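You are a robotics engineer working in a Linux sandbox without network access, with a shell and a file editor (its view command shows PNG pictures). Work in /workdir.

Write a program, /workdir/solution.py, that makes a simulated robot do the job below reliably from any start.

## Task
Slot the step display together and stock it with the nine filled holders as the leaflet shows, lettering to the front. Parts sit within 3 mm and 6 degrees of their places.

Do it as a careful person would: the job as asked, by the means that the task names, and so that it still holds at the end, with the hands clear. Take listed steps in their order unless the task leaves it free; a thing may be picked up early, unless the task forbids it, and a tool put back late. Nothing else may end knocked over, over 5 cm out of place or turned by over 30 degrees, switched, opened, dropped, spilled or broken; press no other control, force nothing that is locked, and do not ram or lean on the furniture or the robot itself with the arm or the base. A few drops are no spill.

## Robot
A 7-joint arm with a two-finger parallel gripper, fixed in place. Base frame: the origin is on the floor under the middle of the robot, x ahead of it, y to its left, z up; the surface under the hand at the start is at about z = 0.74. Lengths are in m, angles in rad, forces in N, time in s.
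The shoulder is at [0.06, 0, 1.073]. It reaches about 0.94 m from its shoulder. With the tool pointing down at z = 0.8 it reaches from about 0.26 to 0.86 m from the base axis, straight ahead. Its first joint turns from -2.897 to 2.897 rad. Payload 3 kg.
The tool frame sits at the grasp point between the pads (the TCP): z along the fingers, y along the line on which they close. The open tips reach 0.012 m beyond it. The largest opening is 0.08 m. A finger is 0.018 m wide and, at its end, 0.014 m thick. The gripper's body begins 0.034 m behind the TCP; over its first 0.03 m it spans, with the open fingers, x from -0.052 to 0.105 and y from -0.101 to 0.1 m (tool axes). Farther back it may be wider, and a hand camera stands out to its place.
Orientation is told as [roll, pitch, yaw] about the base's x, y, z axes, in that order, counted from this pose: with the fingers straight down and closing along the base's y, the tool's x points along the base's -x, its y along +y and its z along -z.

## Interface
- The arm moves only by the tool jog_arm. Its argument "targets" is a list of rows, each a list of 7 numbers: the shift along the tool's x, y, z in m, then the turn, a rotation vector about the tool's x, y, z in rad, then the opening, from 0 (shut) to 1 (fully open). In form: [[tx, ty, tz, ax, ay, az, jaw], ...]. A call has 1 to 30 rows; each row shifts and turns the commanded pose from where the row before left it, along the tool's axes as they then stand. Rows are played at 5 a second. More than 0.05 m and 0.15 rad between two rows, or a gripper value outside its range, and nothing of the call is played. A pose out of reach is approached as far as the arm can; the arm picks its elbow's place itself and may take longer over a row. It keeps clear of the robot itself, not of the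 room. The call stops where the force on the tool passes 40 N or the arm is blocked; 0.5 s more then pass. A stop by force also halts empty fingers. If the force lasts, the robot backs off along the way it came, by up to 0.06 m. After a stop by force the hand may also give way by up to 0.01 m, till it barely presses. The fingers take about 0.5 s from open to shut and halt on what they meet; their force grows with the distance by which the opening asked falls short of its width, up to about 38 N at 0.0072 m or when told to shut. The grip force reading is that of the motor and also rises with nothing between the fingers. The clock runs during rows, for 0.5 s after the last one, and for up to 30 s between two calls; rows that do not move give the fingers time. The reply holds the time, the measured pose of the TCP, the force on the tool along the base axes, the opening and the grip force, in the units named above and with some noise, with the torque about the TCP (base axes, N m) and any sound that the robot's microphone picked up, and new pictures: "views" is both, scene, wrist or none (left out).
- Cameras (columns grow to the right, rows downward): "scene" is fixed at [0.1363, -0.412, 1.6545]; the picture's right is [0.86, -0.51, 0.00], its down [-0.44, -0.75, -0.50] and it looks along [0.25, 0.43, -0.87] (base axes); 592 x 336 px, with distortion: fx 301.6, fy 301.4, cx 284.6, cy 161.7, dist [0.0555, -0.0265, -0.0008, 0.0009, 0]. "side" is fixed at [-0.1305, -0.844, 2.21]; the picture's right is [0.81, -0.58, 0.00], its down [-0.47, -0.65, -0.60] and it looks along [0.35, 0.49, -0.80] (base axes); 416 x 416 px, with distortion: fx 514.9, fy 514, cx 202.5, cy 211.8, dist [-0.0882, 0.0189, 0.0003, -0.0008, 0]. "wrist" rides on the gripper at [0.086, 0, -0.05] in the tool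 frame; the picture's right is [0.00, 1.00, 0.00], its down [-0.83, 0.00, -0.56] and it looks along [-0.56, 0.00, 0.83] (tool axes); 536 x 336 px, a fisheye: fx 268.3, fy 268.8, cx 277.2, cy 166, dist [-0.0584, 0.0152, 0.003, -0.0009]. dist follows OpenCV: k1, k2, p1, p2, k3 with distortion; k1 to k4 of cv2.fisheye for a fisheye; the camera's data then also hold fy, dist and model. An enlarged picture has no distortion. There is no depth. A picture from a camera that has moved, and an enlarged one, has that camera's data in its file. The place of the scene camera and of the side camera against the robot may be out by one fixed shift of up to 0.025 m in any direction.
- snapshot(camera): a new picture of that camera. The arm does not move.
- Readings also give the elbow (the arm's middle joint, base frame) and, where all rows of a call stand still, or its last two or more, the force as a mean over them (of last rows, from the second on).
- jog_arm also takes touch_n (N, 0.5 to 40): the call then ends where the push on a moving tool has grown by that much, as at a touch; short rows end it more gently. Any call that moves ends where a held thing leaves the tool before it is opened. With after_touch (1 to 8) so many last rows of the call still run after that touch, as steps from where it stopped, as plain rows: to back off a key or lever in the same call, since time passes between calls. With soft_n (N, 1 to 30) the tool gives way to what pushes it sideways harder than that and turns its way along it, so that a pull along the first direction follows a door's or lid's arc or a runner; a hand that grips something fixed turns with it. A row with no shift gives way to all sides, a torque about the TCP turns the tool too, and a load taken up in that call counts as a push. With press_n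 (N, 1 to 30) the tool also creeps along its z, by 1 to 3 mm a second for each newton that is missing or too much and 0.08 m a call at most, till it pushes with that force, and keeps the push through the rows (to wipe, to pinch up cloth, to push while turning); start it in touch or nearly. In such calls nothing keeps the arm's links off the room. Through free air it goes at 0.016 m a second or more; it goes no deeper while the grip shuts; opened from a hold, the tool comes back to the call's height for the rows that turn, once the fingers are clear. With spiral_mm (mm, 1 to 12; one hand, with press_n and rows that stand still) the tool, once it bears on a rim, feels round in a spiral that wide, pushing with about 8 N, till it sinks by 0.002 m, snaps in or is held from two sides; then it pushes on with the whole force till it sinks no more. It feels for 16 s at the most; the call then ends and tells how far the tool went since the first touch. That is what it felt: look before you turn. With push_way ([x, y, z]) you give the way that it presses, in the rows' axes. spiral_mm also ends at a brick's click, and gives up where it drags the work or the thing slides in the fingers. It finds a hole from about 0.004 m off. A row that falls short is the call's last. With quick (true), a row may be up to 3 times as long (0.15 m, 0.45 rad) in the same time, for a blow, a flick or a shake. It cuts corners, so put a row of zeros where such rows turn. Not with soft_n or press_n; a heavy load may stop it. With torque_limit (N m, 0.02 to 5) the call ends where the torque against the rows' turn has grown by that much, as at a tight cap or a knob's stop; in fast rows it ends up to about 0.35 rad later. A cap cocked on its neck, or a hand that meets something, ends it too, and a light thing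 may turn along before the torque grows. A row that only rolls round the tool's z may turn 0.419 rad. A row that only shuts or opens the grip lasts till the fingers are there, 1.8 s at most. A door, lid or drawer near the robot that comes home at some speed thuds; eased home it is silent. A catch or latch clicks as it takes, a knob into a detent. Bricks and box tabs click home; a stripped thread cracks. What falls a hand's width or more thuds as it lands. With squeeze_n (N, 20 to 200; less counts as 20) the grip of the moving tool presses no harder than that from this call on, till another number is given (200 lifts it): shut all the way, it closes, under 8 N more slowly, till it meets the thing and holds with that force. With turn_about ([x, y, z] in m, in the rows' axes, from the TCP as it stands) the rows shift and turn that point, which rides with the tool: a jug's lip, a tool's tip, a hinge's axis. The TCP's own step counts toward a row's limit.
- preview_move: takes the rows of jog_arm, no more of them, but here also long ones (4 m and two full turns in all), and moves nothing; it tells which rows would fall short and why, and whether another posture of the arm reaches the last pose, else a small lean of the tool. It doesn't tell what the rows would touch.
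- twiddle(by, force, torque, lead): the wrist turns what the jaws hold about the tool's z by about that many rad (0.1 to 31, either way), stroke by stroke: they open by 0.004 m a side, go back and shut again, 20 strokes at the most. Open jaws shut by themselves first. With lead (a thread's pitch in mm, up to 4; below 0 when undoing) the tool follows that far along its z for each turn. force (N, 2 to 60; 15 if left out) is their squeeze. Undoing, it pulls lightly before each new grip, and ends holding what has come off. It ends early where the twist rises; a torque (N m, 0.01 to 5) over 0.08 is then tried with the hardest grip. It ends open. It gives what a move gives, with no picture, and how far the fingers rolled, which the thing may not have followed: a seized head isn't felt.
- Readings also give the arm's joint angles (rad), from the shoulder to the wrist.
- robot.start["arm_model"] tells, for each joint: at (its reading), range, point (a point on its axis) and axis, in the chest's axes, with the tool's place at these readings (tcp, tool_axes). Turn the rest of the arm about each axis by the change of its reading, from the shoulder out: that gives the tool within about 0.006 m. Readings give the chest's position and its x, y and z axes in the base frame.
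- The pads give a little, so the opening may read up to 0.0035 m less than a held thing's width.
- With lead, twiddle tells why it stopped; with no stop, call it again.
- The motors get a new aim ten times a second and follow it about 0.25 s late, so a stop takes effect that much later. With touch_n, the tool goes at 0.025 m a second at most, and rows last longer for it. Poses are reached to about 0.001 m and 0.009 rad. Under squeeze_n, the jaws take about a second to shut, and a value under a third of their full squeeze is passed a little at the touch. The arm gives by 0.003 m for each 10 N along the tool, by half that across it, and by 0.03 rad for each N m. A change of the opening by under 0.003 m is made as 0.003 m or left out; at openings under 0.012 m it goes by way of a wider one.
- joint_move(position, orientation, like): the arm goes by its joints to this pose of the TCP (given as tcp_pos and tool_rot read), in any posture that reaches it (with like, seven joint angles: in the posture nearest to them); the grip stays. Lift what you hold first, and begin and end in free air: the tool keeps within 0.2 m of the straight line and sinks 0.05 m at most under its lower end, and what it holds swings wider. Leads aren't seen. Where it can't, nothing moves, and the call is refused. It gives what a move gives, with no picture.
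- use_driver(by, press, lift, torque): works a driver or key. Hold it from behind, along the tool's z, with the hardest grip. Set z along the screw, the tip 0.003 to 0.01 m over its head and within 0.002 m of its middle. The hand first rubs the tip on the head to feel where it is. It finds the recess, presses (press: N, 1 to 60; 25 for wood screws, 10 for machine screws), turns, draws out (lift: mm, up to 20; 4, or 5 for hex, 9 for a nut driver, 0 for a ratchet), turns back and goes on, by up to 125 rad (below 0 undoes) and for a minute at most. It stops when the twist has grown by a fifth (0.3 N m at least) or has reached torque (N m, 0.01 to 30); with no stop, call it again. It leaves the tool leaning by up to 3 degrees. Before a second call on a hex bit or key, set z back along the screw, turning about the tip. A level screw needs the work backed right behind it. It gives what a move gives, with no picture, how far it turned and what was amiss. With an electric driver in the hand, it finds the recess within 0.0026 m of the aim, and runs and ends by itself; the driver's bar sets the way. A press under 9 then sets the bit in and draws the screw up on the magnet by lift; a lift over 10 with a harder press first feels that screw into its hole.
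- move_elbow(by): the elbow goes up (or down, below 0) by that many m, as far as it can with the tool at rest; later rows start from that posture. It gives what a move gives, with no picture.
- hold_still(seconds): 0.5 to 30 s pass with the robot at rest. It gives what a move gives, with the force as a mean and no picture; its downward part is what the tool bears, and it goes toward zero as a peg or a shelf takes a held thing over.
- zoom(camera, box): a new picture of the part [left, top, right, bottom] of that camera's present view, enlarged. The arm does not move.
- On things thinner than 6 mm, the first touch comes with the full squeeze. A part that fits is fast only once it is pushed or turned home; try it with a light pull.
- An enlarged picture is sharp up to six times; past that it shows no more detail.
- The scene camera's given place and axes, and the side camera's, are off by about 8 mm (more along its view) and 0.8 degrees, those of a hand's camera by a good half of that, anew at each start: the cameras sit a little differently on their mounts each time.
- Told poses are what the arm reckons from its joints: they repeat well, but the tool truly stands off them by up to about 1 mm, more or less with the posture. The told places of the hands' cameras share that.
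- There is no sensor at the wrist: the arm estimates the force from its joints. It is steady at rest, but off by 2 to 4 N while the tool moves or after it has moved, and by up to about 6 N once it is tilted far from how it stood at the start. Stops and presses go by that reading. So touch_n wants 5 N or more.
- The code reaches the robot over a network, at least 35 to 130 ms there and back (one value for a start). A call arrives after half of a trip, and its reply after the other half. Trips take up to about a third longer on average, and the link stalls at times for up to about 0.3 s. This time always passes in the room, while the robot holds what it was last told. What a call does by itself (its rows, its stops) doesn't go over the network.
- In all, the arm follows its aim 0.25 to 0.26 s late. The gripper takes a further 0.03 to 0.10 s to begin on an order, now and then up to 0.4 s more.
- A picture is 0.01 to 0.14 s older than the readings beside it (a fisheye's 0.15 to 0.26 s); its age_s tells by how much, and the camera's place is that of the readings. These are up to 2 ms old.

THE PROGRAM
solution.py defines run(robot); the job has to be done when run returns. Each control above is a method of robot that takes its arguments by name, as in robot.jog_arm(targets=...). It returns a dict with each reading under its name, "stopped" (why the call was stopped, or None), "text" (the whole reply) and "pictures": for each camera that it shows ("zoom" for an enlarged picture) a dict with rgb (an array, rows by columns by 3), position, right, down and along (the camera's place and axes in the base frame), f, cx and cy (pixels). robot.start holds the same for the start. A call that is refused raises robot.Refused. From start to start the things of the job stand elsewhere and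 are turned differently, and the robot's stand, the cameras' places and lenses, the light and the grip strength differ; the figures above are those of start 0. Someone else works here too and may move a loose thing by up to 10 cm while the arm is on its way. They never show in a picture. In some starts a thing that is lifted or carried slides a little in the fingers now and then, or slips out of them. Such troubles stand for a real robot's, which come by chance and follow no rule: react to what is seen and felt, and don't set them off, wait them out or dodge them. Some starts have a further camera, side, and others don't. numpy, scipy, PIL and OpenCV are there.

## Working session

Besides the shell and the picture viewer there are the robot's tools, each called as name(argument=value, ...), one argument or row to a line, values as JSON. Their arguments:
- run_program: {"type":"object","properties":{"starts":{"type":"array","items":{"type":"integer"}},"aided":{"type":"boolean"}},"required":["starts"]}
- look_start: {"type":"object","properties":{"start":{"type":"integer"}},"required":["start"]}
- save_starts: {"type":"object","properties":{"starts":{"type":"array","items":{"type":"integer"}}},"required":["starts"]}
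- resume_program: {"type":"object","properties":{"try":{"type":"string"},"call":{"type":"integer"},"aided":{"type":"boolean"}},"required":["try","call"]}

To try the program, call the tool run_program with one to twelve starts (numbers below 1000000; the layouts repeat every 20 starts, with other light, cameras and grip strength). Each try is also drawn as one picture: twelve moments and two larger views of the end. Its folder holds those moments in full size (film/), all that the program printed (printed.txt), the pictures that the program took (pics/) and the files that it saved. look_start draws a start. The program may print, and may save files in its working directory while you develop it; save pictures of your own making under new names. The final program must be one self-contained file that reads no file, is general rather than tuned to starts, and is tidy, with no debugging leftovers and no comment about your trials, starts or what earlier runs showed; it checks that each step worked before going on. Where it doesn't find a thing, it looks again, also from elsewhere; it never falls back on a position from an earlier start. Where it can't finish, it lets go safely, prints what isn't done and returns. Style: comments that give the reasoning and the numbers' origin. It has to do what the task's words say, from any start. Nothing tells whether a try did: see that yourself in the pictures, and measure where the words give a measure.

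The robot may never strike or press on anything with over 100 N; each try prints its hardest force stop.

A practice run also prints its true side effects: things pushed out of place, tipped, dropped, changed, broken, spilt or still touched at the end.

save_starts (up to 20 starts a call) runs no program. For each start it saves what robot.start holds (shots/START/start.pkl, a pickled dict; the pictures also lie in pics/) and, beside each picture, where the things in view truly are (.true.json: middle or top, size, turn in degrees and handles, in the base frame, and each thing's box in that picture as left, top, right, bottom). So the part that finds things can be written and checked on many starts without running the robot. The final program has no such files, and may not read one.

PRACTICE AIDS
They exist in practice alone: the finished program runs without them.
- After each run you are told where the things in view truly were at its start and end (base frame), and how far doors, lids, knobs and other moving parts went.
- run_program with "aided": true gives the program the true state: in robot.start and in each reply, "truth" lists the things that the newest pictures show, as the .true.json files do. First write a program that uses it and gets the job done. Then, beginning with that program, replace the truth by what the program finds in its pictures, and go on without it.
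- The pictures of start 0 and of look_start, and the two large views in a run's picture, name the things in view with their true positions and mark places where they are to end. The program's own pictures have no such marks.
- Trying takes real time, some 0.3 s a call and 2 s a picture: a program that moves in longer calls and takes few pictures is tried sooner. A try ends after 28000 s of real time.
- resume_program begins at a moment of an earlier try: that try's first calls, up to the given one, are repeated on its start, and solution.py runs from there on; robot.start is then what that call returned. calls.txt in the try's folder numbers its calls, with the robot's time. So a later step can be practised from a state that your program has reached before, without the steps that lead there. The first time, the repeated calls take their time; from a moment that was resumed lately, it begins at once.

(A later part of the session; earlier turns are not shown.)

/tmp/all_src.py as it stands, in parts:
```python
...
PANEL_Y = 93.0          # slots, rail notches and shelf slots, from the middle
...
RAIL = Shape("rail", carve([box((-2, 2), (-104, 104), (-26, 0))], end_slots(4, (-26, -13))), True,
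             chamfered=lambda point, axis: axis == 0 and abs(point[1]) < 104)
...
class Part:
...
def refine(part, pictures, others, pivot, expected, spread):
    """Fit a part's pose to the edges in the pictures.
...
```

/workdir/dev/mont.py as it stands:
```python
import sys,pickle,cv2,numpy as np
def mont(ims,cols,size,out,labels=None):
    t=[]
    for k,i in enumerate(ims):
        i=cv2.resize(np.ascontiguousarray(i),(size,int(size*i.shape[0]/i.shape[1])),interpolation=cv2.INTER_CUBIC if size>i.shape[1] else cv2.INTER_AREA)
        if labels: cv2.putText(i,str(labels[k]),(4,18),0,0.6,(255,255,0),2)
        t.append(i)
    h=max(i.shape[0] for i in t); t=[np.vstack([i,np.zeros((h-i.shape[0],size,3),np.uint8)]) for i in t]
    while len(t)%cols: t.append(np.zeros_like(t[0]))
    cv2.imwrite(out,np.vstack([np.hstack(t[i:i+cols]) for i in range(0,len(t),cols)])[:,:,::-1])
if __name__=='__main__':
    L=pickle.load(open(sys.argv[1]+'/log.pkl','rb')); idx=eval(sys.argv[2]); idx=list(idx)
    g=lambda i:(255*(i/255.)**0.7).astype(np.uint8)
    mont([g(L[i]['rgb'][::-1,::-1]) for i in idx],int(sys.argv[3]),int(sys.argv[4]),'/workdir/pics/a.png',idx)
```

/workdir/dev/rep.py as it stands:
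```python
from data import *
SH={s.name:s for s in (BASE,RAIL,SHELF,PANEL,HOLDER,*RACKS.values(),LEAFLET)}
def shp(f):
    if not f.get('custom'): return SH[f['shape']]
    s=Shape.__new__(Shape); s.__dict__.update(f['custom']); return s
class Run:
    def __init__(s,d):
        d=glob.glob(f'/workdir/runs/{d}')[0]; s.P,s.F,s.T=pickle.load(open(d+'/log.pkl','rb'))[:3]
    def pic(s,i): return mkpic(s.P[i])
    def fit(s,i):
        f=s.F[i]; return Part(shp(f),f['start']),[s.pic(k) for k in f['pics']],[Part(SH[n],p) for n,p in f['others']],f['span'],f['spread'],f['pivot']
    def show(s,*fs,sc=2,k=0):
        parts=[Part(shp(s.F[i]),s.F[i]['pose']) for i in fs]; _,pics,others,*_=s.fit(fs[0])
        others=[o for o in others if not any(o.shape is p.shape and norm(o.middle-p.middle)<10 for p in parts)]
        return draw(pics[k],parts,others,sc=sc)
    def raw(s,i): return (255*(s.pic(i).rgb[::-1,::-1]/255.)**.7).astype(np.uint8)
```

```bash
cd /workdir && grep -E "fallen|SEARCH|TRUE|DROP" runs/026_start48/log.txt | head -7 | cut -c1-220; grep -h " sink " runs/024_*/log.txt | sed 's/.*sink \(\[[^]]*\]\).*/\1/' | sort | uniq -c; cat dev/data.py | head -40; cat > dev/t1.py <<'EOF'
from rep import *
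R=Run('026_start48'); Q=Run('026_start46')
mont([R.raw(i) for i in (39,40,41,42)]+[Q.raw(i) for i in (85,86,87,88)],4,1800,'/tmp/m.png')
EOF
dev/py t1.py
```

```text
c121 p28 f127 == DROP rail 4 [-154.17 4.53 51.33]
c158 p38 f139   fallen [0.35 0.34 0.34 0.33 0.32 0.32 0.30] [0.23 0.20 0.13 0.31 0.35 0.31 0.32 0.33 0.31 0.37 0.40]
c158 p38 f154  SEARCH rail green 0.58 [-136.61 5.13 8.99] [-0.34 -0.00 0.94] [330.56 387.00 765.52]
c170 p42 f161   fallen [0.52 0.49 0.48] [0.45 0.11 0.10 0.45 0.71 0.32 0.25]
c170 p42 f176  SEARCH rail plain 0.72 [-128.08 -0.18 0.72] [-0.02 -0.00 1.00] [340.34 389.27 757.25]
c170 p42 f176  TRUE [[name board [-11.34 -5.27 0.75] 33]]
c219 p55 f203   fallen [0.71 0.69] [0.88 0.17 0.10 0.26 0.88 0.88]
      1 [0 -0.20]
      1 [0 -0.30]
      1 [0 -0.55]
      1 [0 -0.80]
      1 [0 0.20]
      1 [0 0.30]
      1 [0 0.55]
      1 [0 0.80]
    216 [0 0]
import sys,glob,pickle,importlib.util,json
import numpy as np, cv2
np.set_printoptions(suppress=True,linewidth=200,precision=2)
sys.path.insert(0,'/workdir/dev')
from mont import mont
exec(compile(''.join(open(f).read() for f in sorted(glob.glob('/workdir/src/*.py'))),'/tmp/all_src.py','exec'))
open('/tmp/all_src.py','w').write(''.join(open(f).read() for f in sorted(glob.glob('/workdir/src/*.py'))))
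def mkpic(d,err=None):
    p=Picture.__new__(Picture); p.__dict__.update(d)
    if isinstance(p.rgb,bytes): p.rgb=cv2.imdecode(np.frombuffer(p.rgb,np.uint8),1)
    if err is not None: p.error=err
    return p
def load(i):
    K,L=pickle.load(open(f'/workdir/runs/008_start{i}/log.pkl','rb')); err=np.eye(4); D={}
    for t,d in L: D.setdefault(t,[]).append(mkpic(d,err))
    return K,D,err
S8=[0,1,3,6,8,10,13,16,17,19]
def note(*a): print(*[np.round(x,2) if isinstance(x,(list,tuple,np.ndarray,float,np.floating)) else x for x in a])
U=np.array([1,1,1,1e3,1e3,1e3])
def draw(p,parts,others=(),sc=2,flip=True):
    im=cv2.resize(p.rgb,None,fx=sc,fy=sc,interpolation=cv2.INTER_CUBIC);im=(255*(im/255.)**0.7).astype(np.uint8)
    for k,part in enumerate(parts):
        pts,n,s=visible_edges(p,part,[o for o in [*parts,*others] if o is not part])
        for u in (p.project(pts)+.5)*sc-.5: cv2.circle(im,tuple((u*16).astype(int).tolist()),12,[(255,0,0),(0,255,0),(0,0,255),(255,0,255)][k%4],-1,cv2.LINE_AA,4)
    return im[::-1,::-1] if flip else im
```

View /tmp/m.png

```text
read_image /tmp/m.png failed: ret.returncode=1, ret.stderr=b'convert: the picture is 7200x3600 pixels; each side may be at most 4096\n'
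```

```bash
cd /workdir && sed -i 's/4,1800/4,460/' dev/t1.py && dev/py t1.py; grep -B12 " sink \[0 0.80" runs/024_*/log.txt | grep "sink" | cut -c1-150; grep -h -B60 " sink \[0 0.80" runs/024_*/log.txt | grep "=="
```

```text
runs/024_start21808/log.txt:c203 p31 f175  sink [0 0.80] [0.26 0.91 8.48 -1.84 -0.53 -1.27] [0.90 0.40 1.50]
```

View /tmp/m.png

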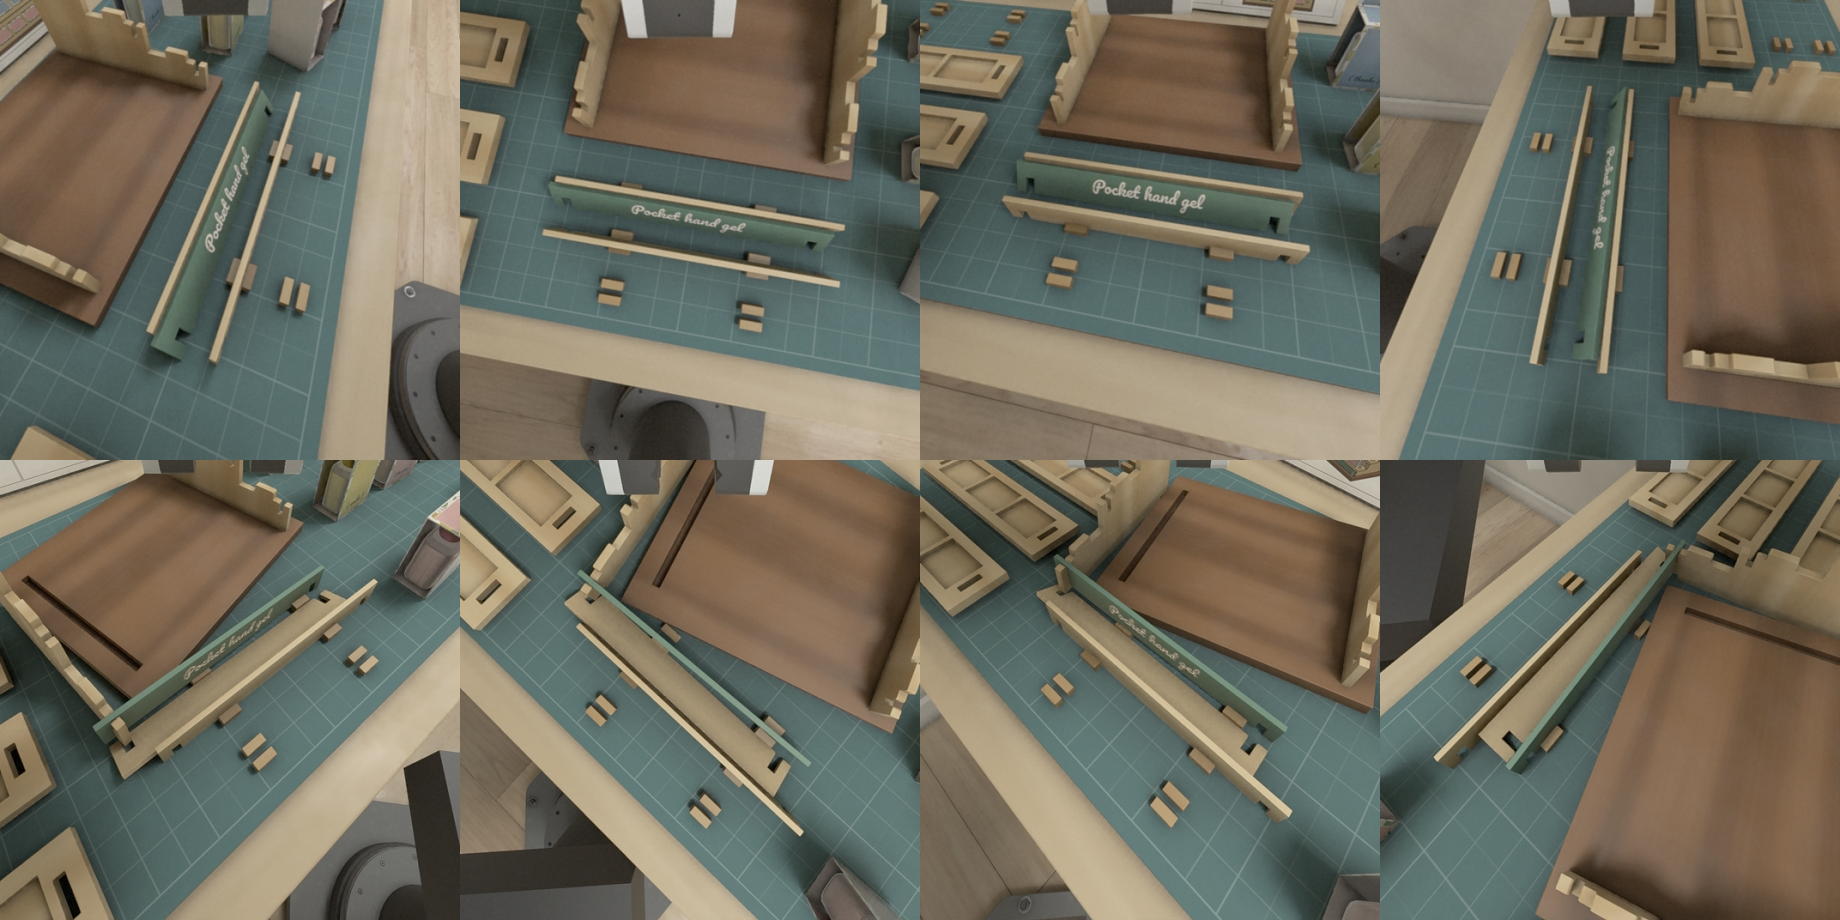

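```bash
cd /workdir && grep -v "align\|preview\|found" runs/024_start21808/log.txt | sed -n 1,75p | cut -c1-140
```

```text
c2 p0 f-1 mat [346.89 809.33] 0.47
c5 p1 f-1 mat [333.75 797.62] 0.43
c41 p13 f39 calib [0.76 0.72 0.83 0.87 0.90 0.89 0.83 0.85 0.86 0.80 0.85 0.82] [-4.11 -2.44 8.00 -5.68 1.09 -4.03] 0.17 0.94
c41 p13 f39 mat [333.75 791.96] 0.56
c41 p13 f65 == right side panel 59.70
c47 p14 f66  pick 0.67 [-0.83 0.37 0.47 -2.21 0.59 2.83]
c49 p14 f66  down [0.58 -0.11 -0.12 7.98 -3.68 -2.57] [0.00 0.30 1.30]
c50 p14 f66  shut 5.60 34.70 [-0.70 -0.60 1.60]
c52 p15 f76   grip 0.63 [-0.10 0.08 0.12 -2.99 2.63 2.41] 5.60 
c53 p15 f76   carry 35 115.95
c57 p16 f78   grip 0.73 [0.16 -0.14 0.08 -2.27 -3.35 1.51] 5.60 
c57 p16 f79   display 8 0.92 [-0.44 -0.15 -0.17 2.63 0.08 -0.69]
c60 p17 f89   grip 0.73 [0.02 0.06 -0.05 -1.07 -0.29 0.47] 5.60 
c60 p17 f90   seat 0.74 [0.33 0.21 -0.04 -0.26 -0.02 -0.60]
c69 p17 f90  sink [0 0] [0.23 -0.36 0.51 0.21 -0.56 0.81] [-0.60 1.00 3.70]
c71 p18 f100   grip 0.77 [0.03 -0.02 -0.03 -0.21 0.05 1.14] 5.60 
c71 p18 f100   proud 0.25 0.44
c76 p19 f101  placed side panel 0.66 0.66 [0.06 -0.25 0.50 0.04 -0.40 -0.27] 0.48
c89 p19 f101 == RESCUE to left side panel 56 0.00 0.00
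c94 p20 f102  pick 0.77 [-0.20 0.03 0.28 1.63 1.85 3.77]
c97 p20 f102  down [-0.01 0.53 -0.38 -3.39 4.56 -6.33] [0.70 -0.90 0.90]
c98 p20 f102  shut 55.50 34.10 [0.30 -0.80 1.00]
c99 p20 f102   carry 20 123.09
c102 p21 f112   grip 0.78 [0.22 -0.51 0.09 -5.84 4.55 3.90] 55.50 
c102 p21 f113   display 8 0.61 [0.31 2.78 -0.34 -1.16 -1.08 3.16]
c102 p21 f113   carry 2 117.86
c106 p22 f115   grip 0.83 [0.02 0.07 -0.08 -0.12 0.40 0.47] 55.50 
c106 p22 f116   seat 0.80 [0.18 -0.00 0.01 -0.05 0.00 -0.54]
c111 p22 f116  sink [0 0] [0.25 -0.07 8.26 -1.58 0.30 -1.34] [-1.20 0.70 1.00]
c115 p23 f118   grip 0.83 [0.00 0.01 -0.01 0.23 0.03 0.25] 55.50 
c115 p23 f119   seat 0.80 [0.23 -0.00 -0.02 0.08 -0.07 -0.76]
c118 p23 f119  sink [0 0] [0.23 -0.01 8.38 -1.83 0.50 -1.35] [-1.00 0.30 1.70]
c122 p24 f121   grip 0.83 [0.02 -0.00 -0.01 0.16 -0.18 0.08] 55.50 
c122 p24 f122   seat 0.80 [0.36 -0.00 -0.03 0.10 -0.13 -0.81]
c128 p24 f122  sink [0 0.30] [-0.03 0.34 8.26 -1.81 -0.10 -1.54] [-1.90 -0.50 1.20]
c132 p25 f124   grip 0.83 [0.04 -0.01 -0.01 0.09 -0.18 0.10] 55.50 
c132 p25 f125   seat 0.81 [0.33 -0.00 -0.02 0.05 -0.10 -0.64]
c143 p25 f125  sink [0 -0.30] [0.41 -0.27 8.37 3.61 0.84 -0.51] [-0.80 0.30 0.90]
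c147 p26 f127   grip 0.82 [-0.04 0.01 -0.01 0.57 0.16 -0.01] 55.50 
c147 p26 f128   seat 0.80 [0.23 -0.00 0.07 -0.13 0.17 -0.82]
c149 p26 f128  sink [0 0] [0.49 0.04 8.35 -3.51 4.00 0.65] [-1.70 0.10 1.90]
c153 p27 f130   grip 0.83 [0.01 -0.02 0.01 -0.04 0.07 0.16] 55.50 
c153 p27 f131   seat 0.80 [0.20 -0.00 -0.03 0.07 -0.10 -0.88]
c168 p27 f131  sink [0 0.55] [0.07 0.48 8.12 -3.50 -0.20 0.60] [-0.70 0.20 1.10]
c172 p28 f141   grip 0.82 [-0.02 0.02 -0.01 0.62 0.00 0.02] 55.50 
c172 p28 f142   seat 0.81 [0.25 -0.00 0.02 -0.03 0.01 -0.76]
c175 p28 f142  sink [0 -0.55] [0.45 -0.30 8.63 5.24 1.14 0.26] [-1.60 0.30 1.10]
c179 p29 f152   grip 0.83 [-0.00 -0.00 -0.00 0.05 0.04 0.01] 55.50 
c179 p29 f153   seat 0.79 [0.21 0.00 0.11 -0.25 0.25 -0.74]
c181 p29 f153  sink [0 0.20] [0.24 0.40 8.78 -3.59 3.07 0.21] [-1.60 0.30 2.00]
c185 p30 f163   grip 0.83 [0.02 -0.01 0.01 0.04 -0.01 0.18] 55.50 
c185 p30 f164   seat 0.80 [0.21 0.00 0.10 -0.19 0.23 -0.85]
c189 p30 f164  sink [0 -0.20] [0.51 0.06 8.59 2.42 -0.11 1.02] [-0.80 0.90 0.60]
c193 p31 f174   grip 0.84 [0.00 -0.01 -0.00 0.18 0.02 0.03] 55.50 
c193 p31 f175   seat 0.78 [0.32 -0.00 -0.00 0.01 -0.06 -0.61]
c203 p31 f175  sink [0 0.80] [0.26 0.91 8.48 -1.84 -0.53 -1.27] [0.90 0.40 1.50]
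c207 p32 f177   grip 0.83 [-0.01 0.02 -0.00 0.36 0.16 0.07] 55.50 
c207 p32 f178   seat 0.80 [0.31 -0.00 0.08 -0.10 0.16 -0.88]
c209 p32 f178  sink [0 -0.80] [0.26 -0.57 8.59 1.50 3.56 0.10] [-0.20 0.60 1.40]
c210 p32 f178 !! SETBACK the left side panel doesn't go in
c212 p33 f188   grip 0.83 [-0.05 0.01 0.05 0.16 0.04 0.04] 55.50 
c213 p33 f188  set down True None [-1.10 0.20 -0.10]
c235 p39 f189   display 8 0.69 [-0.10 -2.79 0.50 -0.89 -1.62 -4.08]
c247 p43 f201   fallen [0.22 0.21 0.20 0.20 0.18 0.17 0.16 0.15 0.14 0.13] [0.21 -0.05 0.86 0.86 0.87 0.86 0.81 0.85 0.87 0.52 0.67 0.86]
c247 p43 f216  SEARCH side panel plain 0.87 [-1.36 42.19 2.93] [0.00 1.00 -0.00] [401.39 507.82 759.40]
c259 p47 f220   fallen [0.40 0.34] [0.84 0.11 0.84 0.77]
c259 p47 f235  SEARCH side panel plain 0.84 [-1.48 42.43 3.07] [0.00 1.00 -0.00] [401.14 507.91 759.55]
c259 p47 f236   still shelf 0.82 0.67
c259 p47 f237   still shelf 0.78 0.65
c259 p47 f238   still shelf 0.79 0.76
c259 p47 f239   still rail 0.72 0.50
c259 p47 f240   still rail 0.77 0.51
c259 p47 f241   still rail 0.80 0.42
c259 p47 f242   still holder 0.72 0.19
c259 p47 f243   still holder 0.66 0.28
```

```bash
cd /workdir && grep -v "align\|preview\|found\|still" runs/026_start46/log.txt | grep -E " p(6[4-9]|7[0-4]) " | cut -c1-170; cat > dev/t1.py <<'EOF'
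from rep import *
Q=Run('026_start46')
mont([Q.raw(i) for i in (66,68,70,71,72,73)],3,520,'/tmp/m.png')
EOF
dev/py t1.py
```

```text
c286 p64 f220   fallen [0.61 0.59 0.56 0.55 0.54 0.54] [0.20 0.13 0.24 0.76 0.76 0.75 0.68 0.73 0.40]
c286 p64 f235  SEARCH rail plain 0.76 [-91.08 -2.56 19.57] [-0.74 -0.22 0.63] [264.25 378.22 776.37]
c298 p68 f240   fallen [0.80 0.73] [0.80 0.09 0.26 0.80 0.80]
c298 p68 f255  SEARCH rail plain 0.80 [-91.23 -2.43 20.20] [-0.74 -0.22 0.64] [264.05 378.20 777.00]
c298 p68 f255  TRUE [[notched rail [-1.05 -0.20 1.00] 51]]
c304 p70 f269   display 8 0.79 [-0.21 0.13 0.29 1.26 0.07 -0.27]
c304 p70 f271  placed rail 0.91 0.91 [-0.10 -0.24 -0.04 -0.27 -0.04 -0.41] 0.49
c317 p70 f271 == RESCUE to middle rail 26 0.00 0.00
c322 p71 f272  pick 0.89 [0.55 -0.41 0.27 0.01 1.01 0.26]
c324 p71 f272  down [0.23 -0.20 -0.61 -0.92 4.73 5.53] [1.00 0.20 1.70]
c325 p71 f272  shut 5.70 36.20 [2.70 3.20 0.00]
c326 p71 f272   carry 9 119.00
c328 p71 f272    unsettled [-0.27 -0.01 -0.08 -4.99 5.07 6.66]
c330 p72 f282   grip 0.35 [-0.35 0.07 -0.91 0.25 663.71 0.81] 4.00 MOVED
c330 p72 f282 !! SETBACK the rail isn't held as it should be
c331 p73 f292   grip 0.38 [-3.66 0.61 7.89 -1.49 559.44 -12.92] 4.00 MOVED
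c332 p73 f292   carry 12 114.83
c335 p74 f302   grip 0.40 [-1.92 0.24 12.67 -1.38 568.28 -10.71] 4.00 MOVED
c336 p74 f302  set down False [-9.95 5.46 -22.91 11.45 3.65 -4.51] [1.50 1.10 1.00]
c341 p74 f302 !! {'out of reach, approached as far as the arm can': 'row 2 (row 2: joint 1, 5 at its end (1 is at the shoulder); short by 0.017 m and 0.0 rad)'}
c342 p74 f302 !! {'out of reach, approached as far as the arm can': 'row 1 (row 1: joint 1, 5 at its end (1 is at the shoulder); short by 0.023 m and 0.0 rad)'}
c343 p74 f302 !! {'out of reach, approached as far as the arm can': 'row 1 (row 1: joint 1, 5 at its end (1 is at the shoulder); short by 0.013 m and 0.105 rad)'}
```

View /tmp/m.png

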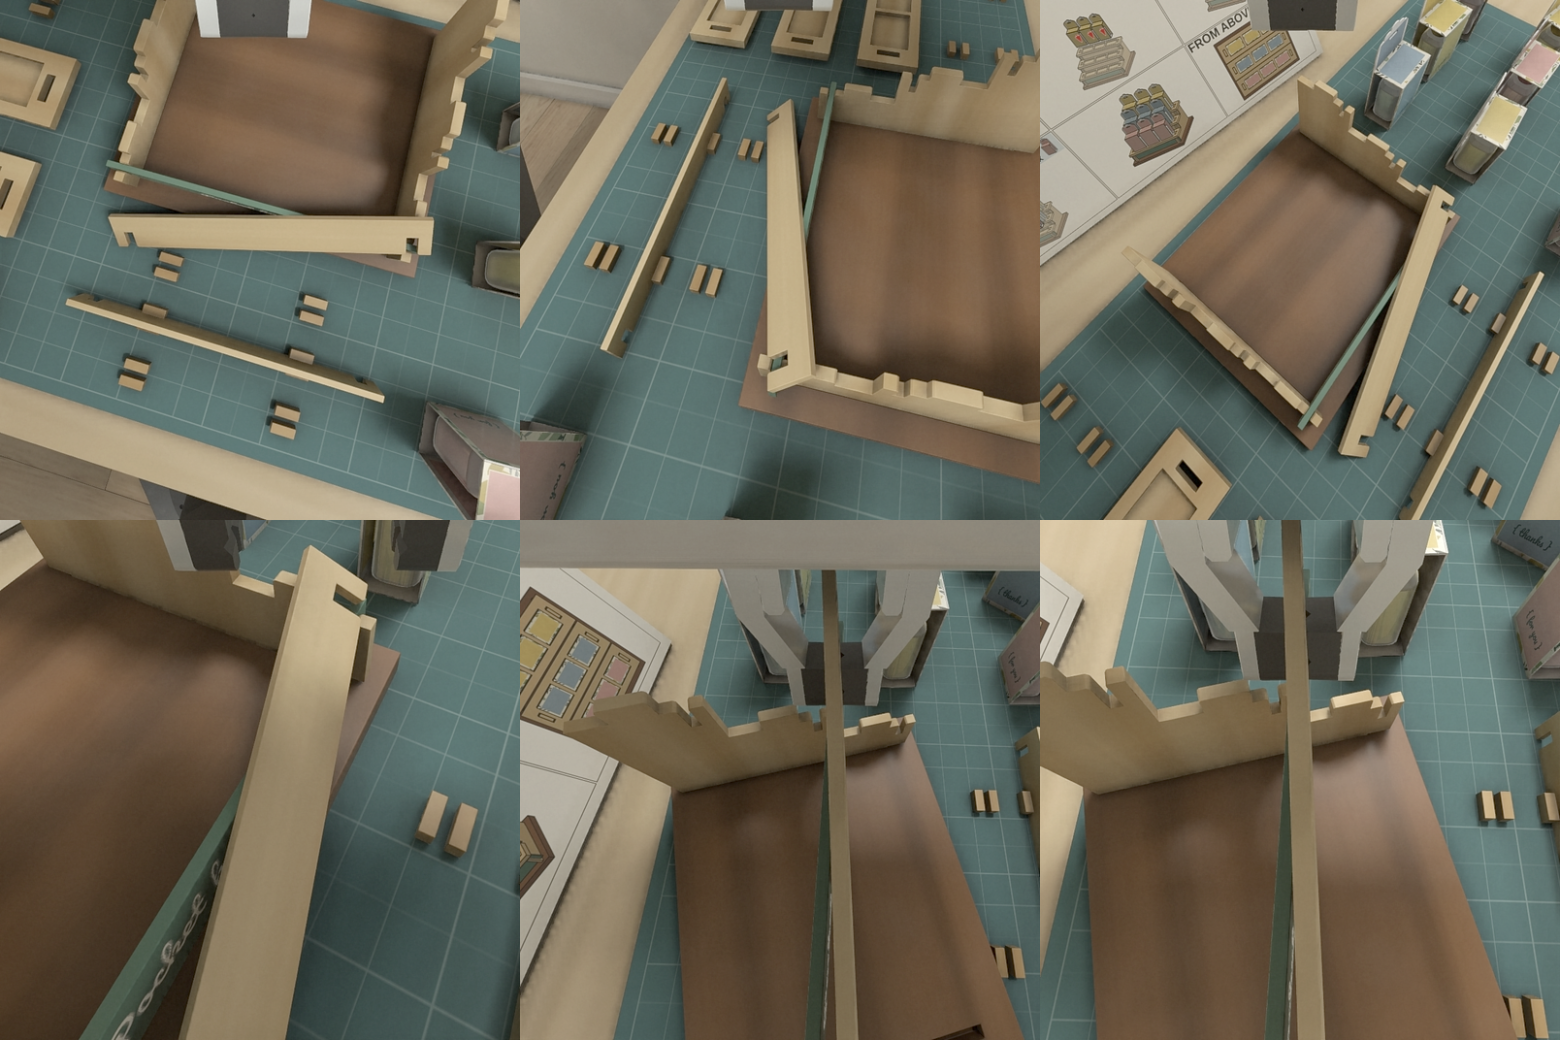

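```bash
cd /workdir && cat runs/02[2-6]_*/log.txt | awk '/== RESCUE/{ if ($6=="to") {w=$(NF-2); n=$(NF-3)} else {for(i=6;i<=NF;i++) if ($i=="True"||$i=="False"){w=$(i-1); n=$(i-2)}} } /== [a-z]/{w=""} / shut /{ if (w!="") g[n" "w]=g[n" "w]" "$5; w=""} END{for(k in g) print k":"g[k]}' | cut -c1-250; grep -E "sink|shut|RESCUE to" runs/026_start61/log.txt | grep -E " p1(0[7-9]|1[0-2]) " | cut -c1-120; cat > dev/t2.py <<'EOF'
from rep import *
import re,copy
N=copy.copy(RAIL); k=(abs(abs(RAIL.points[:,1])-PANEL_Y)<3.6)&(RAIL.points[:,2]<-12)
for n in ('points','tangents','outward'): setattr(N,n,getattr(RAIL,n)[k])
for d in sorted(glob.glob('/workdir/runs/02[56]_*')):
    L=open(d+'/log.txt').read().split('\n'); R=None
    for a,b in zip(L,L[1:]):
        m=re.match(r'c\d+ p(\d+) f(\d+)  SEARCH rail',a)
        if m and ' TRUE' in b:
            R=R or Run(d.split('/')[-1]); f=int(m[2]); out=[]
            for i in (f,f-2,f-1):
                _,pics,others,*_=R.fit(i); P=R.F[i]['pose']
                q=refine(Part(N,P),pics,others,P,P,(0.3,0.7,0.3,0.003,0.01,0.003))
                out.append('%.2f %.2f z%+.1f'%(R.F[i]['support'],q.support,P[2,2]))
            print(d[-11:],m[1],' | '.join(out), re.findall(r'\] (\d+)\]',b)[:1])
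EOF
dev/py t2.py
```

```text
rail 4: 3.50 3.20 3.20 3.60 3.40 3.20 2.60 3.20
holder 74.00: 73.40 73.70
rail 26: 25.10 25.00 3.60 5.70 7.60 24.60 25.00 25.00 3.60 3.20
holder 33: 32.60
holder 51: 50.10 49.70 50.10 35.90 50.00 50.00 35.50 35.50 35.50 34.00 35.50 21.80 34.00
shelf 54: 53.40
panel 56: 55.50 55.70 55.40 55.40 55.80 55.40 55.50 55.50 55.60 55.20 55.40 55.50 55.40 55.70 55.40 55.50 55.40 55.60 55.50 54.70 55.60 55.50 55.40 54.90 55.60 55.20 54.90
panel 46.50: 45.30
holder 1: 0.90 49.60 1.00 1.20 1.10 0.90 1.10 1.10 1.10 1.10 1.10 1.10 1.10 1.10 1.10 1.10 1.10 1.10 1.10 1.10 1.10 0.70 0.70 0.70 0.70 0.80 0.80 0.80 0.80 0.80
c473 p107 f423 == RESCUE to back rail 26 0.45 0.00
c482 p108 f424  shut 3.20 43.50 [-1.60 -0.60 0.50]
c495 p110 f446  sink [0 0] [0.08 0.35 15.10 7.97 0.37 5.79] [-1.90 1.20 2.00]
c508 p111 f449  sink [0 0] [0.02 0.58 13.94 -1.52 -1.40 -0.02] [-2.60 -0.50 1.70]
c516 p112 f452  sink [0.00 0.70] [0.40 1.32 13.86 -1.55 0.17 0.17] [-2.00 -0.60 2.00]
025_start32 42 0.86 0.43 z+1.0 | 0.76 0.33 z-1.0 | 0.76 0.33 z-1.0 ['0']
025_start32 56 0.74 0.67 z+0.3 | 0.65 0.22 z-0.3 | 0.65 0.22 z-0.3 ['71']
025_start33 62 0.89 0.56 z+1.0 | 0.80 0.39 z-1.0 | 0.80 0.39 z-1.0 ['0']
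025_start35 42 0.76 0.60 z+0.1 | 0.62 0.28 z-0.1 | 0.62 0.28 z-0.1 ['84']
025_start38 42 0.77 0.56 z+1.0 | 0.66 0.36 z-1.0 | 0.66 0.36 z-1.0 ['0']
025_start38 67 0.87 0.57 z+1.0 | 0.77 0.41 z-1.0 | 0.77 0.41 z-1.0 ['0']
025_start38 85 0.89 0.67 z+1.0 | 0.76 0.35 z-1.0 | 0.76 0.35 z-1.0 ['0']
025_start39 65 0.84 0.48 z+1.0 | 0.75 0.37 z-1.0 | 0.75 0.37 z-1.0 ['0']
025_start40 43 0.84 0.63 z+1.0 | 0.74 0.44 z-1.0 | 0.74 0.44 z-1.0 ['0']
025_start40 68 0.76 0.00 z+1.0 | 0.69 0.38 z-1.0 | 0.69 0.38 z-1.0 ['0']
025_start40 99 0.70 0.60 z+0.0 | 0.61 0.21 z-0.0 | 0.61 0.21 z-0.0 ['89']
025_start40 109 0.77 0.42 z-0.0 | 0.66 0.26 z+0.0 | 0.66 0.25 z+0.0 ['89']
025_start40 121 0.65 0.63 z+0.0 | 0.57 0.21 z-0.0 | 0.57 0.21 z-0.0 ['90']
025_start40 136 0.26 0.11 z+1.0 | 0.24 0.03 z-1.0 | 0.24 0.03 z-1.0 ['113']
025_start40 144 0.42 0.16 z-1.0 | 0.42 0.06 z+1.0 | 0.42 0.06 z+1.0 ['114']
025_start40 148 0.34 0.20 z+1.0 | 0.33 0.18 z-1.0 | 0.33 0.18 z-1.0 ['113']
025_start40 156 0.73 0.18 z-0.4 | 0.59 0.10 z+0.4 | 0.59 0.10 z+0.4 ['114']
025_start41 61 0.84 0.50 z+1.0 | 0.76 0.37 z-1.0 | 0.76 0.37 z-1.0 ['0']
025_start45 42 0.85 0.54 z+1.0 | 0.75 0.36 z-1.0 | 0.75 0.36 z-1.0 ['0']
025_start45 67 0.78 0.49 z+1.0 | 0.70 0.34 z-1.0 | 0.70 0.34 z-1.0 ['0']
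025_start45 91 0.89 0.53 z+1.0 | 0.79 0.41 z-1.0 | 0.79 0.41 z-1.0 ['0']
026_start36 43 0.83 0.65 z+0.5 | 0.69 0.22 z-0.5 | 0.69 0.22 z-0.5 ['65']
026_start36 72 0.85 0.65 z+1.0 | 0.74 0.27 z-1.0 | 0.74 0.27 z-1.0 ['15']
026_start46 43 0.88 0.65 z+0.7 | 0.75 0.21 z-0.7 | 0.75 0.21 z-0.7 ['49']
026_start46 68 0.80 0.71 z+0.6 | 0.70 0.25 z-0.6 | 0.70 0.25 z-0.6 ['51']
026_start46 88 0.79 0.46 z+1.0 | 0.69 0.32 z-1.0 | 0.69 0.32 z-1.0 ['4']
026_start46 98 0.83 0.64 z+0.4 | 0.69 0.30 z-0.4 | 0.69 0.30 z-0.4 ['67']
026_start46 135 0.68 0.12 z+0.9 | 0.62 0.19 z-0.9 | 0.62 0.19 z-0.9 ['4']
026_start46 149 0.79 0.56 z+1.0 | 0.69 0.29 z-1.0 | 0.69 0.29 z-1.0 ['14']
026_start46 161 0.78 0.65 z-0.2 | 0.70 0.21 z+0.2 | 0.70 0.21 z+0.2 ['101']
026_start47 63 0.82 0.47 z+1.0 | 0.71 0.36 z-1.0 | 0.71 0.36 z-1.0 ['0']
026_start47 91 0.90 0.60 z+1.0 | 0.79 0.42 z-1.0 | 0.79 0.42 z-1.0 ['0']
026_start48 42 0.94 0.29 z+1.0 | 0.88 0.52 z-1.0 | 0.88 0.52 z-1.0 ['33']
026_start48 59 0.90 0.67 z+1.0 | 0.77 0.36 z-1.0 | 0.77 0.36 z-1.0 ['33']
026_start48 78 0.91 0.60 z+1.0 | 0.81 0.43 z-1.0 | 0.81 0.43 z-1.0 ['32']
026_start48 97 0.89 0.57 z+1.0 | 0.78 0.40 z-1.0 | 0.78 0.40 z-1.0 ['30']
026_start48 116 0.89 0.62 z+1.0 | 0.76 0.33 z-1.0 | 0.76 0.33 z-1.0 ['28']
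026_start49 62 0.78 0.69 z+1.0 | 0.69 0.29 z-1.0 | 0.69 0.29 z-1.0 ['13']
026_start49 86 0.72 0.68 z+0.1 | 0.63 0.26 z-0.1 | 0.63 0.26 z-0.1 ['85']
026_start50 42 0.73 0.44 z+1.0 | 0.64 0.31 z-1.0 | 0.64 0.31 z-1.0 ['0']
026_start50 67 0.77 0.62 z+0.8 | 0.67 0.22 z-0.8 | 0.67 0.22 z-0.8 ['35']
026_start50 92 0.75 0.63 z+0.2 | 0.66 0.25 z-0.2 | 0.66 0.25 z-0.2 ['76']
026_start51 60 0.84 0.63 z+0.6 | 0.73 0.26 z-0.6 | 0.73 0.26 z-0.6 ['57']
026_start51 96 0.78 0.63 z-0.0 | 0.71 0.25 z+0.0 | 0.71 0.25 z+0.0 ['90']
026_start51 114 0.75 0.58 z-0.0 | 0.70 0.26 z+0.0 | 0.70 0.26 z+0.0 ['90']
026_start51 131 0.79 0.45 z+1.0 | 0.69 0.33 z-1.0 | 0.69 0.33 z-1.0 ['0']
026_start51 151 0.83 0.62 z+1.0 | 0.72 0.32 z-1.0 | 0.72 0.32 z-1.0 ['2']
026_start52 42 0.77 0.57 z+0.0 | 0.71 0.27 z-0.0 | 0.71 0.27 z-0.0 ['90']
026_start52 72 0.80 0.68 z+0.6 | 0.67 0.19 z-0.6 | 0.67 0.20 z-0.6 ['52']
026_start53 60 0.73 0.63 z-0.0 | 0.65 0.24 z+0.1 | 0.65 0.24 z+0.1 ['90']
026_start55 43 0.85 0.63 z-0.0 | 0.77 0.25 z-0.0 | 0.77 0.25 z-0.0 ['90']
026_start55 73 0.73 0.62 z-0.3 | 0.67 0.27 z+0.3 | 0.67 0.27 z+0.3 ['109']
026_start60 84 0.81 0.52 z+1.0 | 0.72 0.35 z-1.0 | 0.72 0.35 z-1.0 ['0']
026_start61 42 0.72 0.59 z+0.0 | 0.63 0.24 z-0.0 | 0.63 0.24 z-0.0 ['90']
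026_start61 72 0.74 0.63 z+0.2 | 0.66 0.22 z-0.2 | 0.66 0.22 z-0.2 ['78']
026_start61 135 0.83 0.62 z+1.0 | 0.72 0.35 z-1.0 | 0.72 0.35 z-1.0 ['5']
```

```bash
cd /workdir && for f in runs/02[2-6]_*/log.txt; do awk -v f=$f '/SEARCH/{s=substr($0,index($0,"SEARCH"),72)} /== /{r=substr($0,1,60)} / shut /{ if (r~/holder 51/ && $5<45 || r~/holder 1 / && $5>3) print substr(f,6,11), s, "|", r, $5}' $f; done | cut -c1-170
```

```text
022_start14 SEARCH holder yellow 0.79 [-155.28 164.90 4.05] [1.00 0.00 0.00] [135.32 | c737 p163 f563 == RESCUE holder 51 True 0.30 0.00 [7.00 -0.0 35.90
022_start5/ SEARCH holder yellow 0.84 [145.04 -55.61 23.86] [0.60 -0.02 -0.80] [608. | c996 p257 f1100 == RESCUE holder 1 True 0.75 0.00 [16.00 0.0 49.60
022_start5/ SEARCH holder yellow 0.89 [12.16 -144.90 30.48] [0.51 0.12 -0.85] [575.9 | c1072 p271 f1172 == RESCUE holder 51 True 0.30 0.00 [7.00 0. 35.50
025_start34 SEARCH holder yellow 0.72 [-124.73 -38.68 25.99] [0.78 0.36 -0.52] [299. | c613 p140 f441 == RESCUE holder 51 False 0.47 -0.36 [7.00 0. 35.50
025_start34 SEARCH holder yellow 0.71 [-125.98 -37.97 25.57] [0.79 0.35 -0.50] [297. | c672 p150 f506 == RESCUE holder 51 False 0.69 -0.35 [7.00 0. 35.50
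025_start34 SEARCH holder yellow 0.70 [-104.53 173.24 4.08] [1.00 -0.00 0.00] [163.5 | c730 p161 f576 == RESCUE holder 51 False 0.00 -0.00 [7.62 0. 34.00
025_start34 SEARCH holder yellow 0.68 [-111.10 172.54 4.13] [1.00 -0.00 0.00] [159.4 | c787 p172 f642 == RESCUE holder 51 False 0.00 -0.00 [0.00 -0 35.50
025_start34 SEARCH holder yellow 0.71 [-120.30 172.59 4.26] [1.00 -0.00 0.00] [152.9 | c844 p183 f706 == RESCUE holder 51 False 0.00 -0.00 [-0.00 0 21.80
025_start34 SEARCH holder yellow 0.68 [-116.84 203.06 4.09] [1.00 -0.00 0.00] [133.7 | c901 p194 f762 == RESCUE holder 51 True 0.30 -0.00 [7.00 -0. 34.00
```

```bash
cd /workdir && grep -v "align\|preview\|found\|still\|fallen" runs/025_start34/log.txt | grep -E " p(16[1-5]|18[3-7]|19[4-8]) " | cut -c1-150; cat > dev/t1.py <<'EOF'
from rep import *
Q=Run('025_start34')
mont([Q.raw(i) for i in (161,162,163,184,185,195,196,197)],4,420,'/tmp/m.png')
EOF
dev/py t1.py
```

```text
c717 p161 f576  SEARCH holder yellow 0.70 [-104.53 173.24 4.08] [1.00 -0.00 0.00] [163.59 526.63 761.12]
c717 p161 f576  TRUE [[filled gift ho [0.41 0.37 1.88] 90]]
c730 p161 f576 == RESCUE holder 51 False 0.00 -0.00 [7.62 0.00 55.01]
c735 p162 f577  pick 0.90 [1.35 0.44 1.31 1.32 -2.68 -0.07]
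c737 p162 f577  down [-0.04 0.20 -0.20 5.21 -6.92 -3.47] [0.10 0.40 1.30]
c738 p162 f577  shut 34.00 39.20 [0.40 0.20 1.30]
c741 p163 f587   grip 0.76 [-0.15 0.18 -0.80 -8.22 -6.92 16.93] 34.00 
c742 p163 f587   carry 2 47.43
c745 p164 f597   grip 0.81 [-0.20 -0.04 -0.34 -4.96 -4.26 4.12] 33.70 
c747 p164 f597  set down True [0.71 -0.47 -0.07 -2.16 -2.05 5.38] [0.10 -1.40 4.20]
c831 p183 f706  SEARCH holder yellow 0.71 [-120.30 172.59 4.26] [1.00 -0.00 0.00] [152.90 515.01 761.30]
c831 p183 f706  TRUE [[filled gift ho [0.10 0.99 1.70] 90]]
c844 p183 f706 == RESCUE holder 51 False 0.00 -0.00 [-0.00 0.00 55.00]
c849 p184 f707  pick 0.91 [1.05 0.30 0.89 1.04 -2.27 -0.03]
c851 p184 f707  down [-0.19 -0.52 0.20 -8.38 -2.23 -2.18] [2.30 -0.30 -1.10]
c852 p184 f707  shut 21.80 40.20 [2.80 0.00 -1.20]
c855 p185 f717   grip 0.70 [-5.68 1.20 -2.81 -8.39 5.02 12.82] 21.80 MOVED
c856 p185 f717   carry 2 38.38
c859 p186 f719   grip 0.77 [-0.06 -0.14 -0.19 -1.72 -1.35 0.82] 21.50 
c861 p186 f719  set down True [1.11 0.06 -0.05 -0.65 -3.45 -1.55] [1.10 -1.30 2.40]
c888 p194 f762  SEARCH holder yellow 0.68 [-116.84 203.06 4.09] [1.00 -0.00 0.00] [133.79 538.99 761.13]
c888 p194 f762  TRUE [[filled gift ho [0.21 1.01 1.87] 90]]
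c901 p194 f762 == RESCUE holder 51 True 0.30 -0.00 [7.00 -0.00 55.00]
c906 p195 f763  pick 0.91 [0.97 0.52 1.01 1.93 -1.13 0.38]
c909 p195 f763  down [-0.31 0.26 -0.16 -1.86 0.33 -0.17] [0.90 0.10 -0.20]
c910 p195 f763  shut 34.00 39.50 [0.60 -1.30 0.50]
c913 p196 f773   grip 0.49 [-8.36 -0.14 4.26 -11.65 1.22 4.06] 34.00 MOVED
c914 p196 f773   carry 20 83.96
c917 p197 f783   grip 0.64 [-6.17 0.68 -8.63 -15.43 -272.46 3.63] 22.60 MOVED
c919 p197 f783  set down True [-0.45 0.28 1.09 2.93 6.18 -0.41] [-1.60 -2.40 -2.40]
```

View /tmp/m.png

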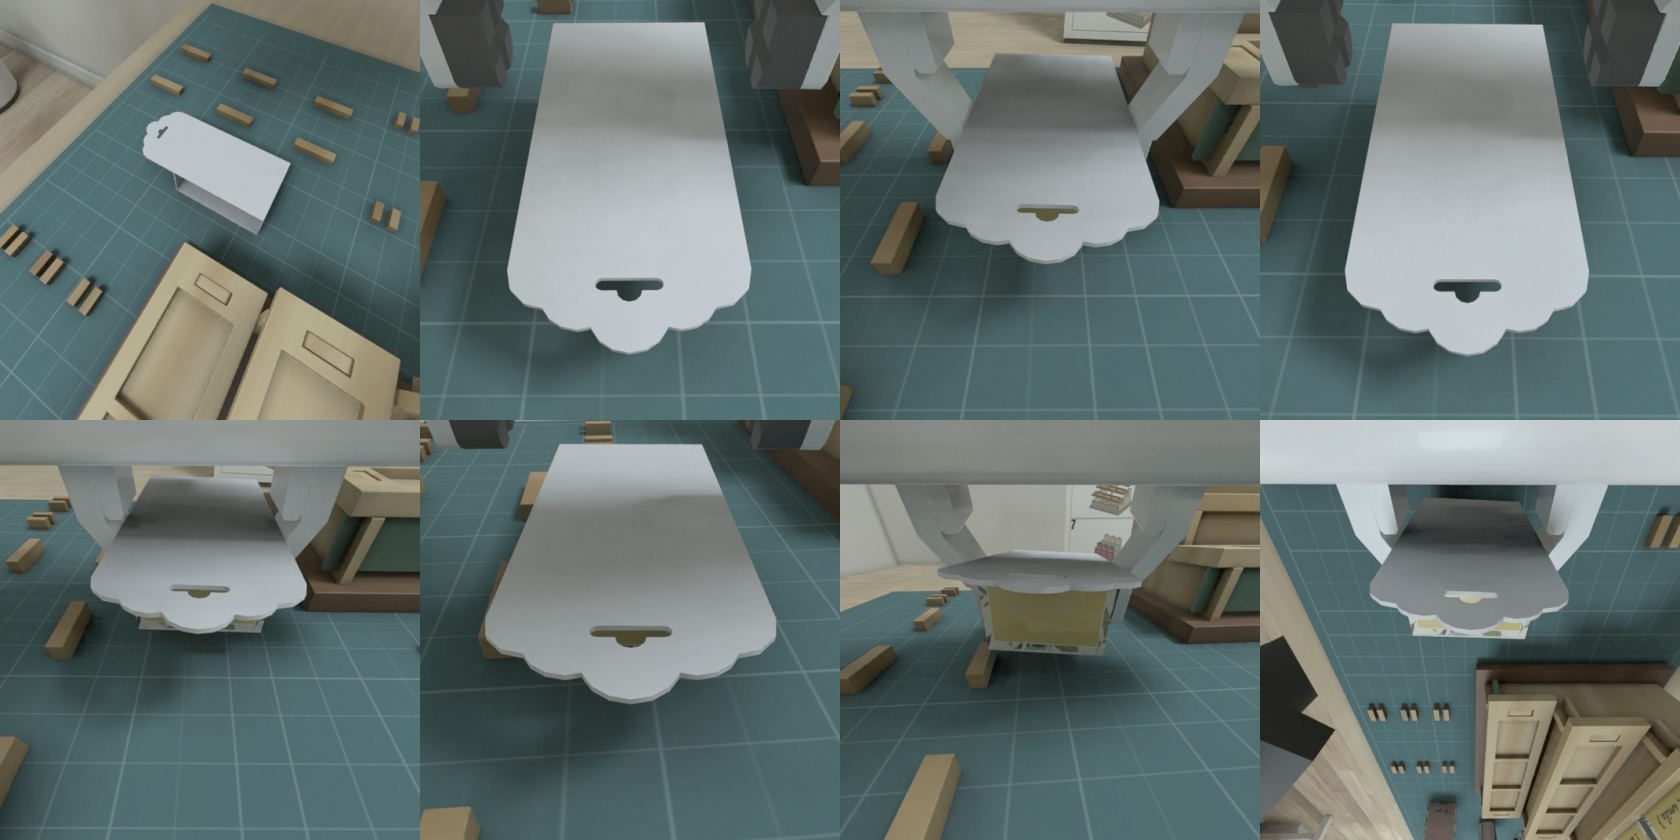

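```bash
cd /workdir && grep -v "align\|preview\|found\|still\|fallen" runs/026_start51/log.txt | grep -E " p(8[1-9]|9[0-9]|10[0-9]) " | cut -c1-150; cat > dev/t1.py <<'EOF'
from rep import *
Q=Run('026_start51')
mont([Q.raw(i) for i in (82,85,94,100,103,112)],3,480,'/tmp/m.png')
EOF
dev/py t1.py
```

```text
c337 p81 f325  lettering 0.16
c350 p81 f325 == RESCUE rail 26 True 0.00 0.00 [-3.97 -0.00 -13.00]
c355 p82 f326  pick 0.52 [-1.37 4.80 -0.25 21.18 2.96 -10.61]
c358 p82 f326  down [-0.72 0.18 -0.15 1.93 0.85 -5.96] [0.00 2.50 0.10]
c359 p82 f326  shut 25.00 23.10 [0.70 1.80 -0.30]
c360 p82 f326 !! jog_arm stopped in row 2: the held thing left the tool; the commanded pose is now the measured one
c360 p82 f326 !! SETBACK stopped in row 2: the held thing left the tool
c384 p88 f327   display 8 0.74 [0.61 0.28 0.22 1.09 -1.26 1.41]
c396 p92 f347  SEARCH rail green 0.80 [-148.98 -31.15 -9.79] [-1.00 -0.00 -0.02] [428.39 409.71 746.57]
c408 p96 f368  SEARCH rail green 0.82 [-149.14 -30.96 -9.66] [-1.00 -0.00 -0.01] [428.16 409.80 746.70]
c408 p96 f368  TRUE [[name board [-1.16 -0.80 1.30] 90]]
c414 p98 f381   display 8 0.78 [0.26 0.23 0.19 -0.11 -3.54 1.69]
c414 p98 f383  placed rail 0.93 0.93 [0.06 0.11 0.07 -0.20 -2.28 2.78] 0.48
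c414 p98 f385  placed rail 0.91 0.91 [-0.04 0.47 0.08 -0.54 -1.44 4.33] 0.68
c417 p99 f385  lettering 0.17
c430 p99 f385 == RESCUE rail 26 True 0.01 -0.01 [-10.81 -0.00 -13.00]
c435 p100 f386  pick 0.33 [0.05 2.17 -6.04 -23.00 -0.01 0.14]
c435 p100 f386 !! SETBACK the rail isn't where it was seen
c458 p106 f387   display 8 0.73 [0.31 0.19 0.33 1.26 -1.48 1.41]
```

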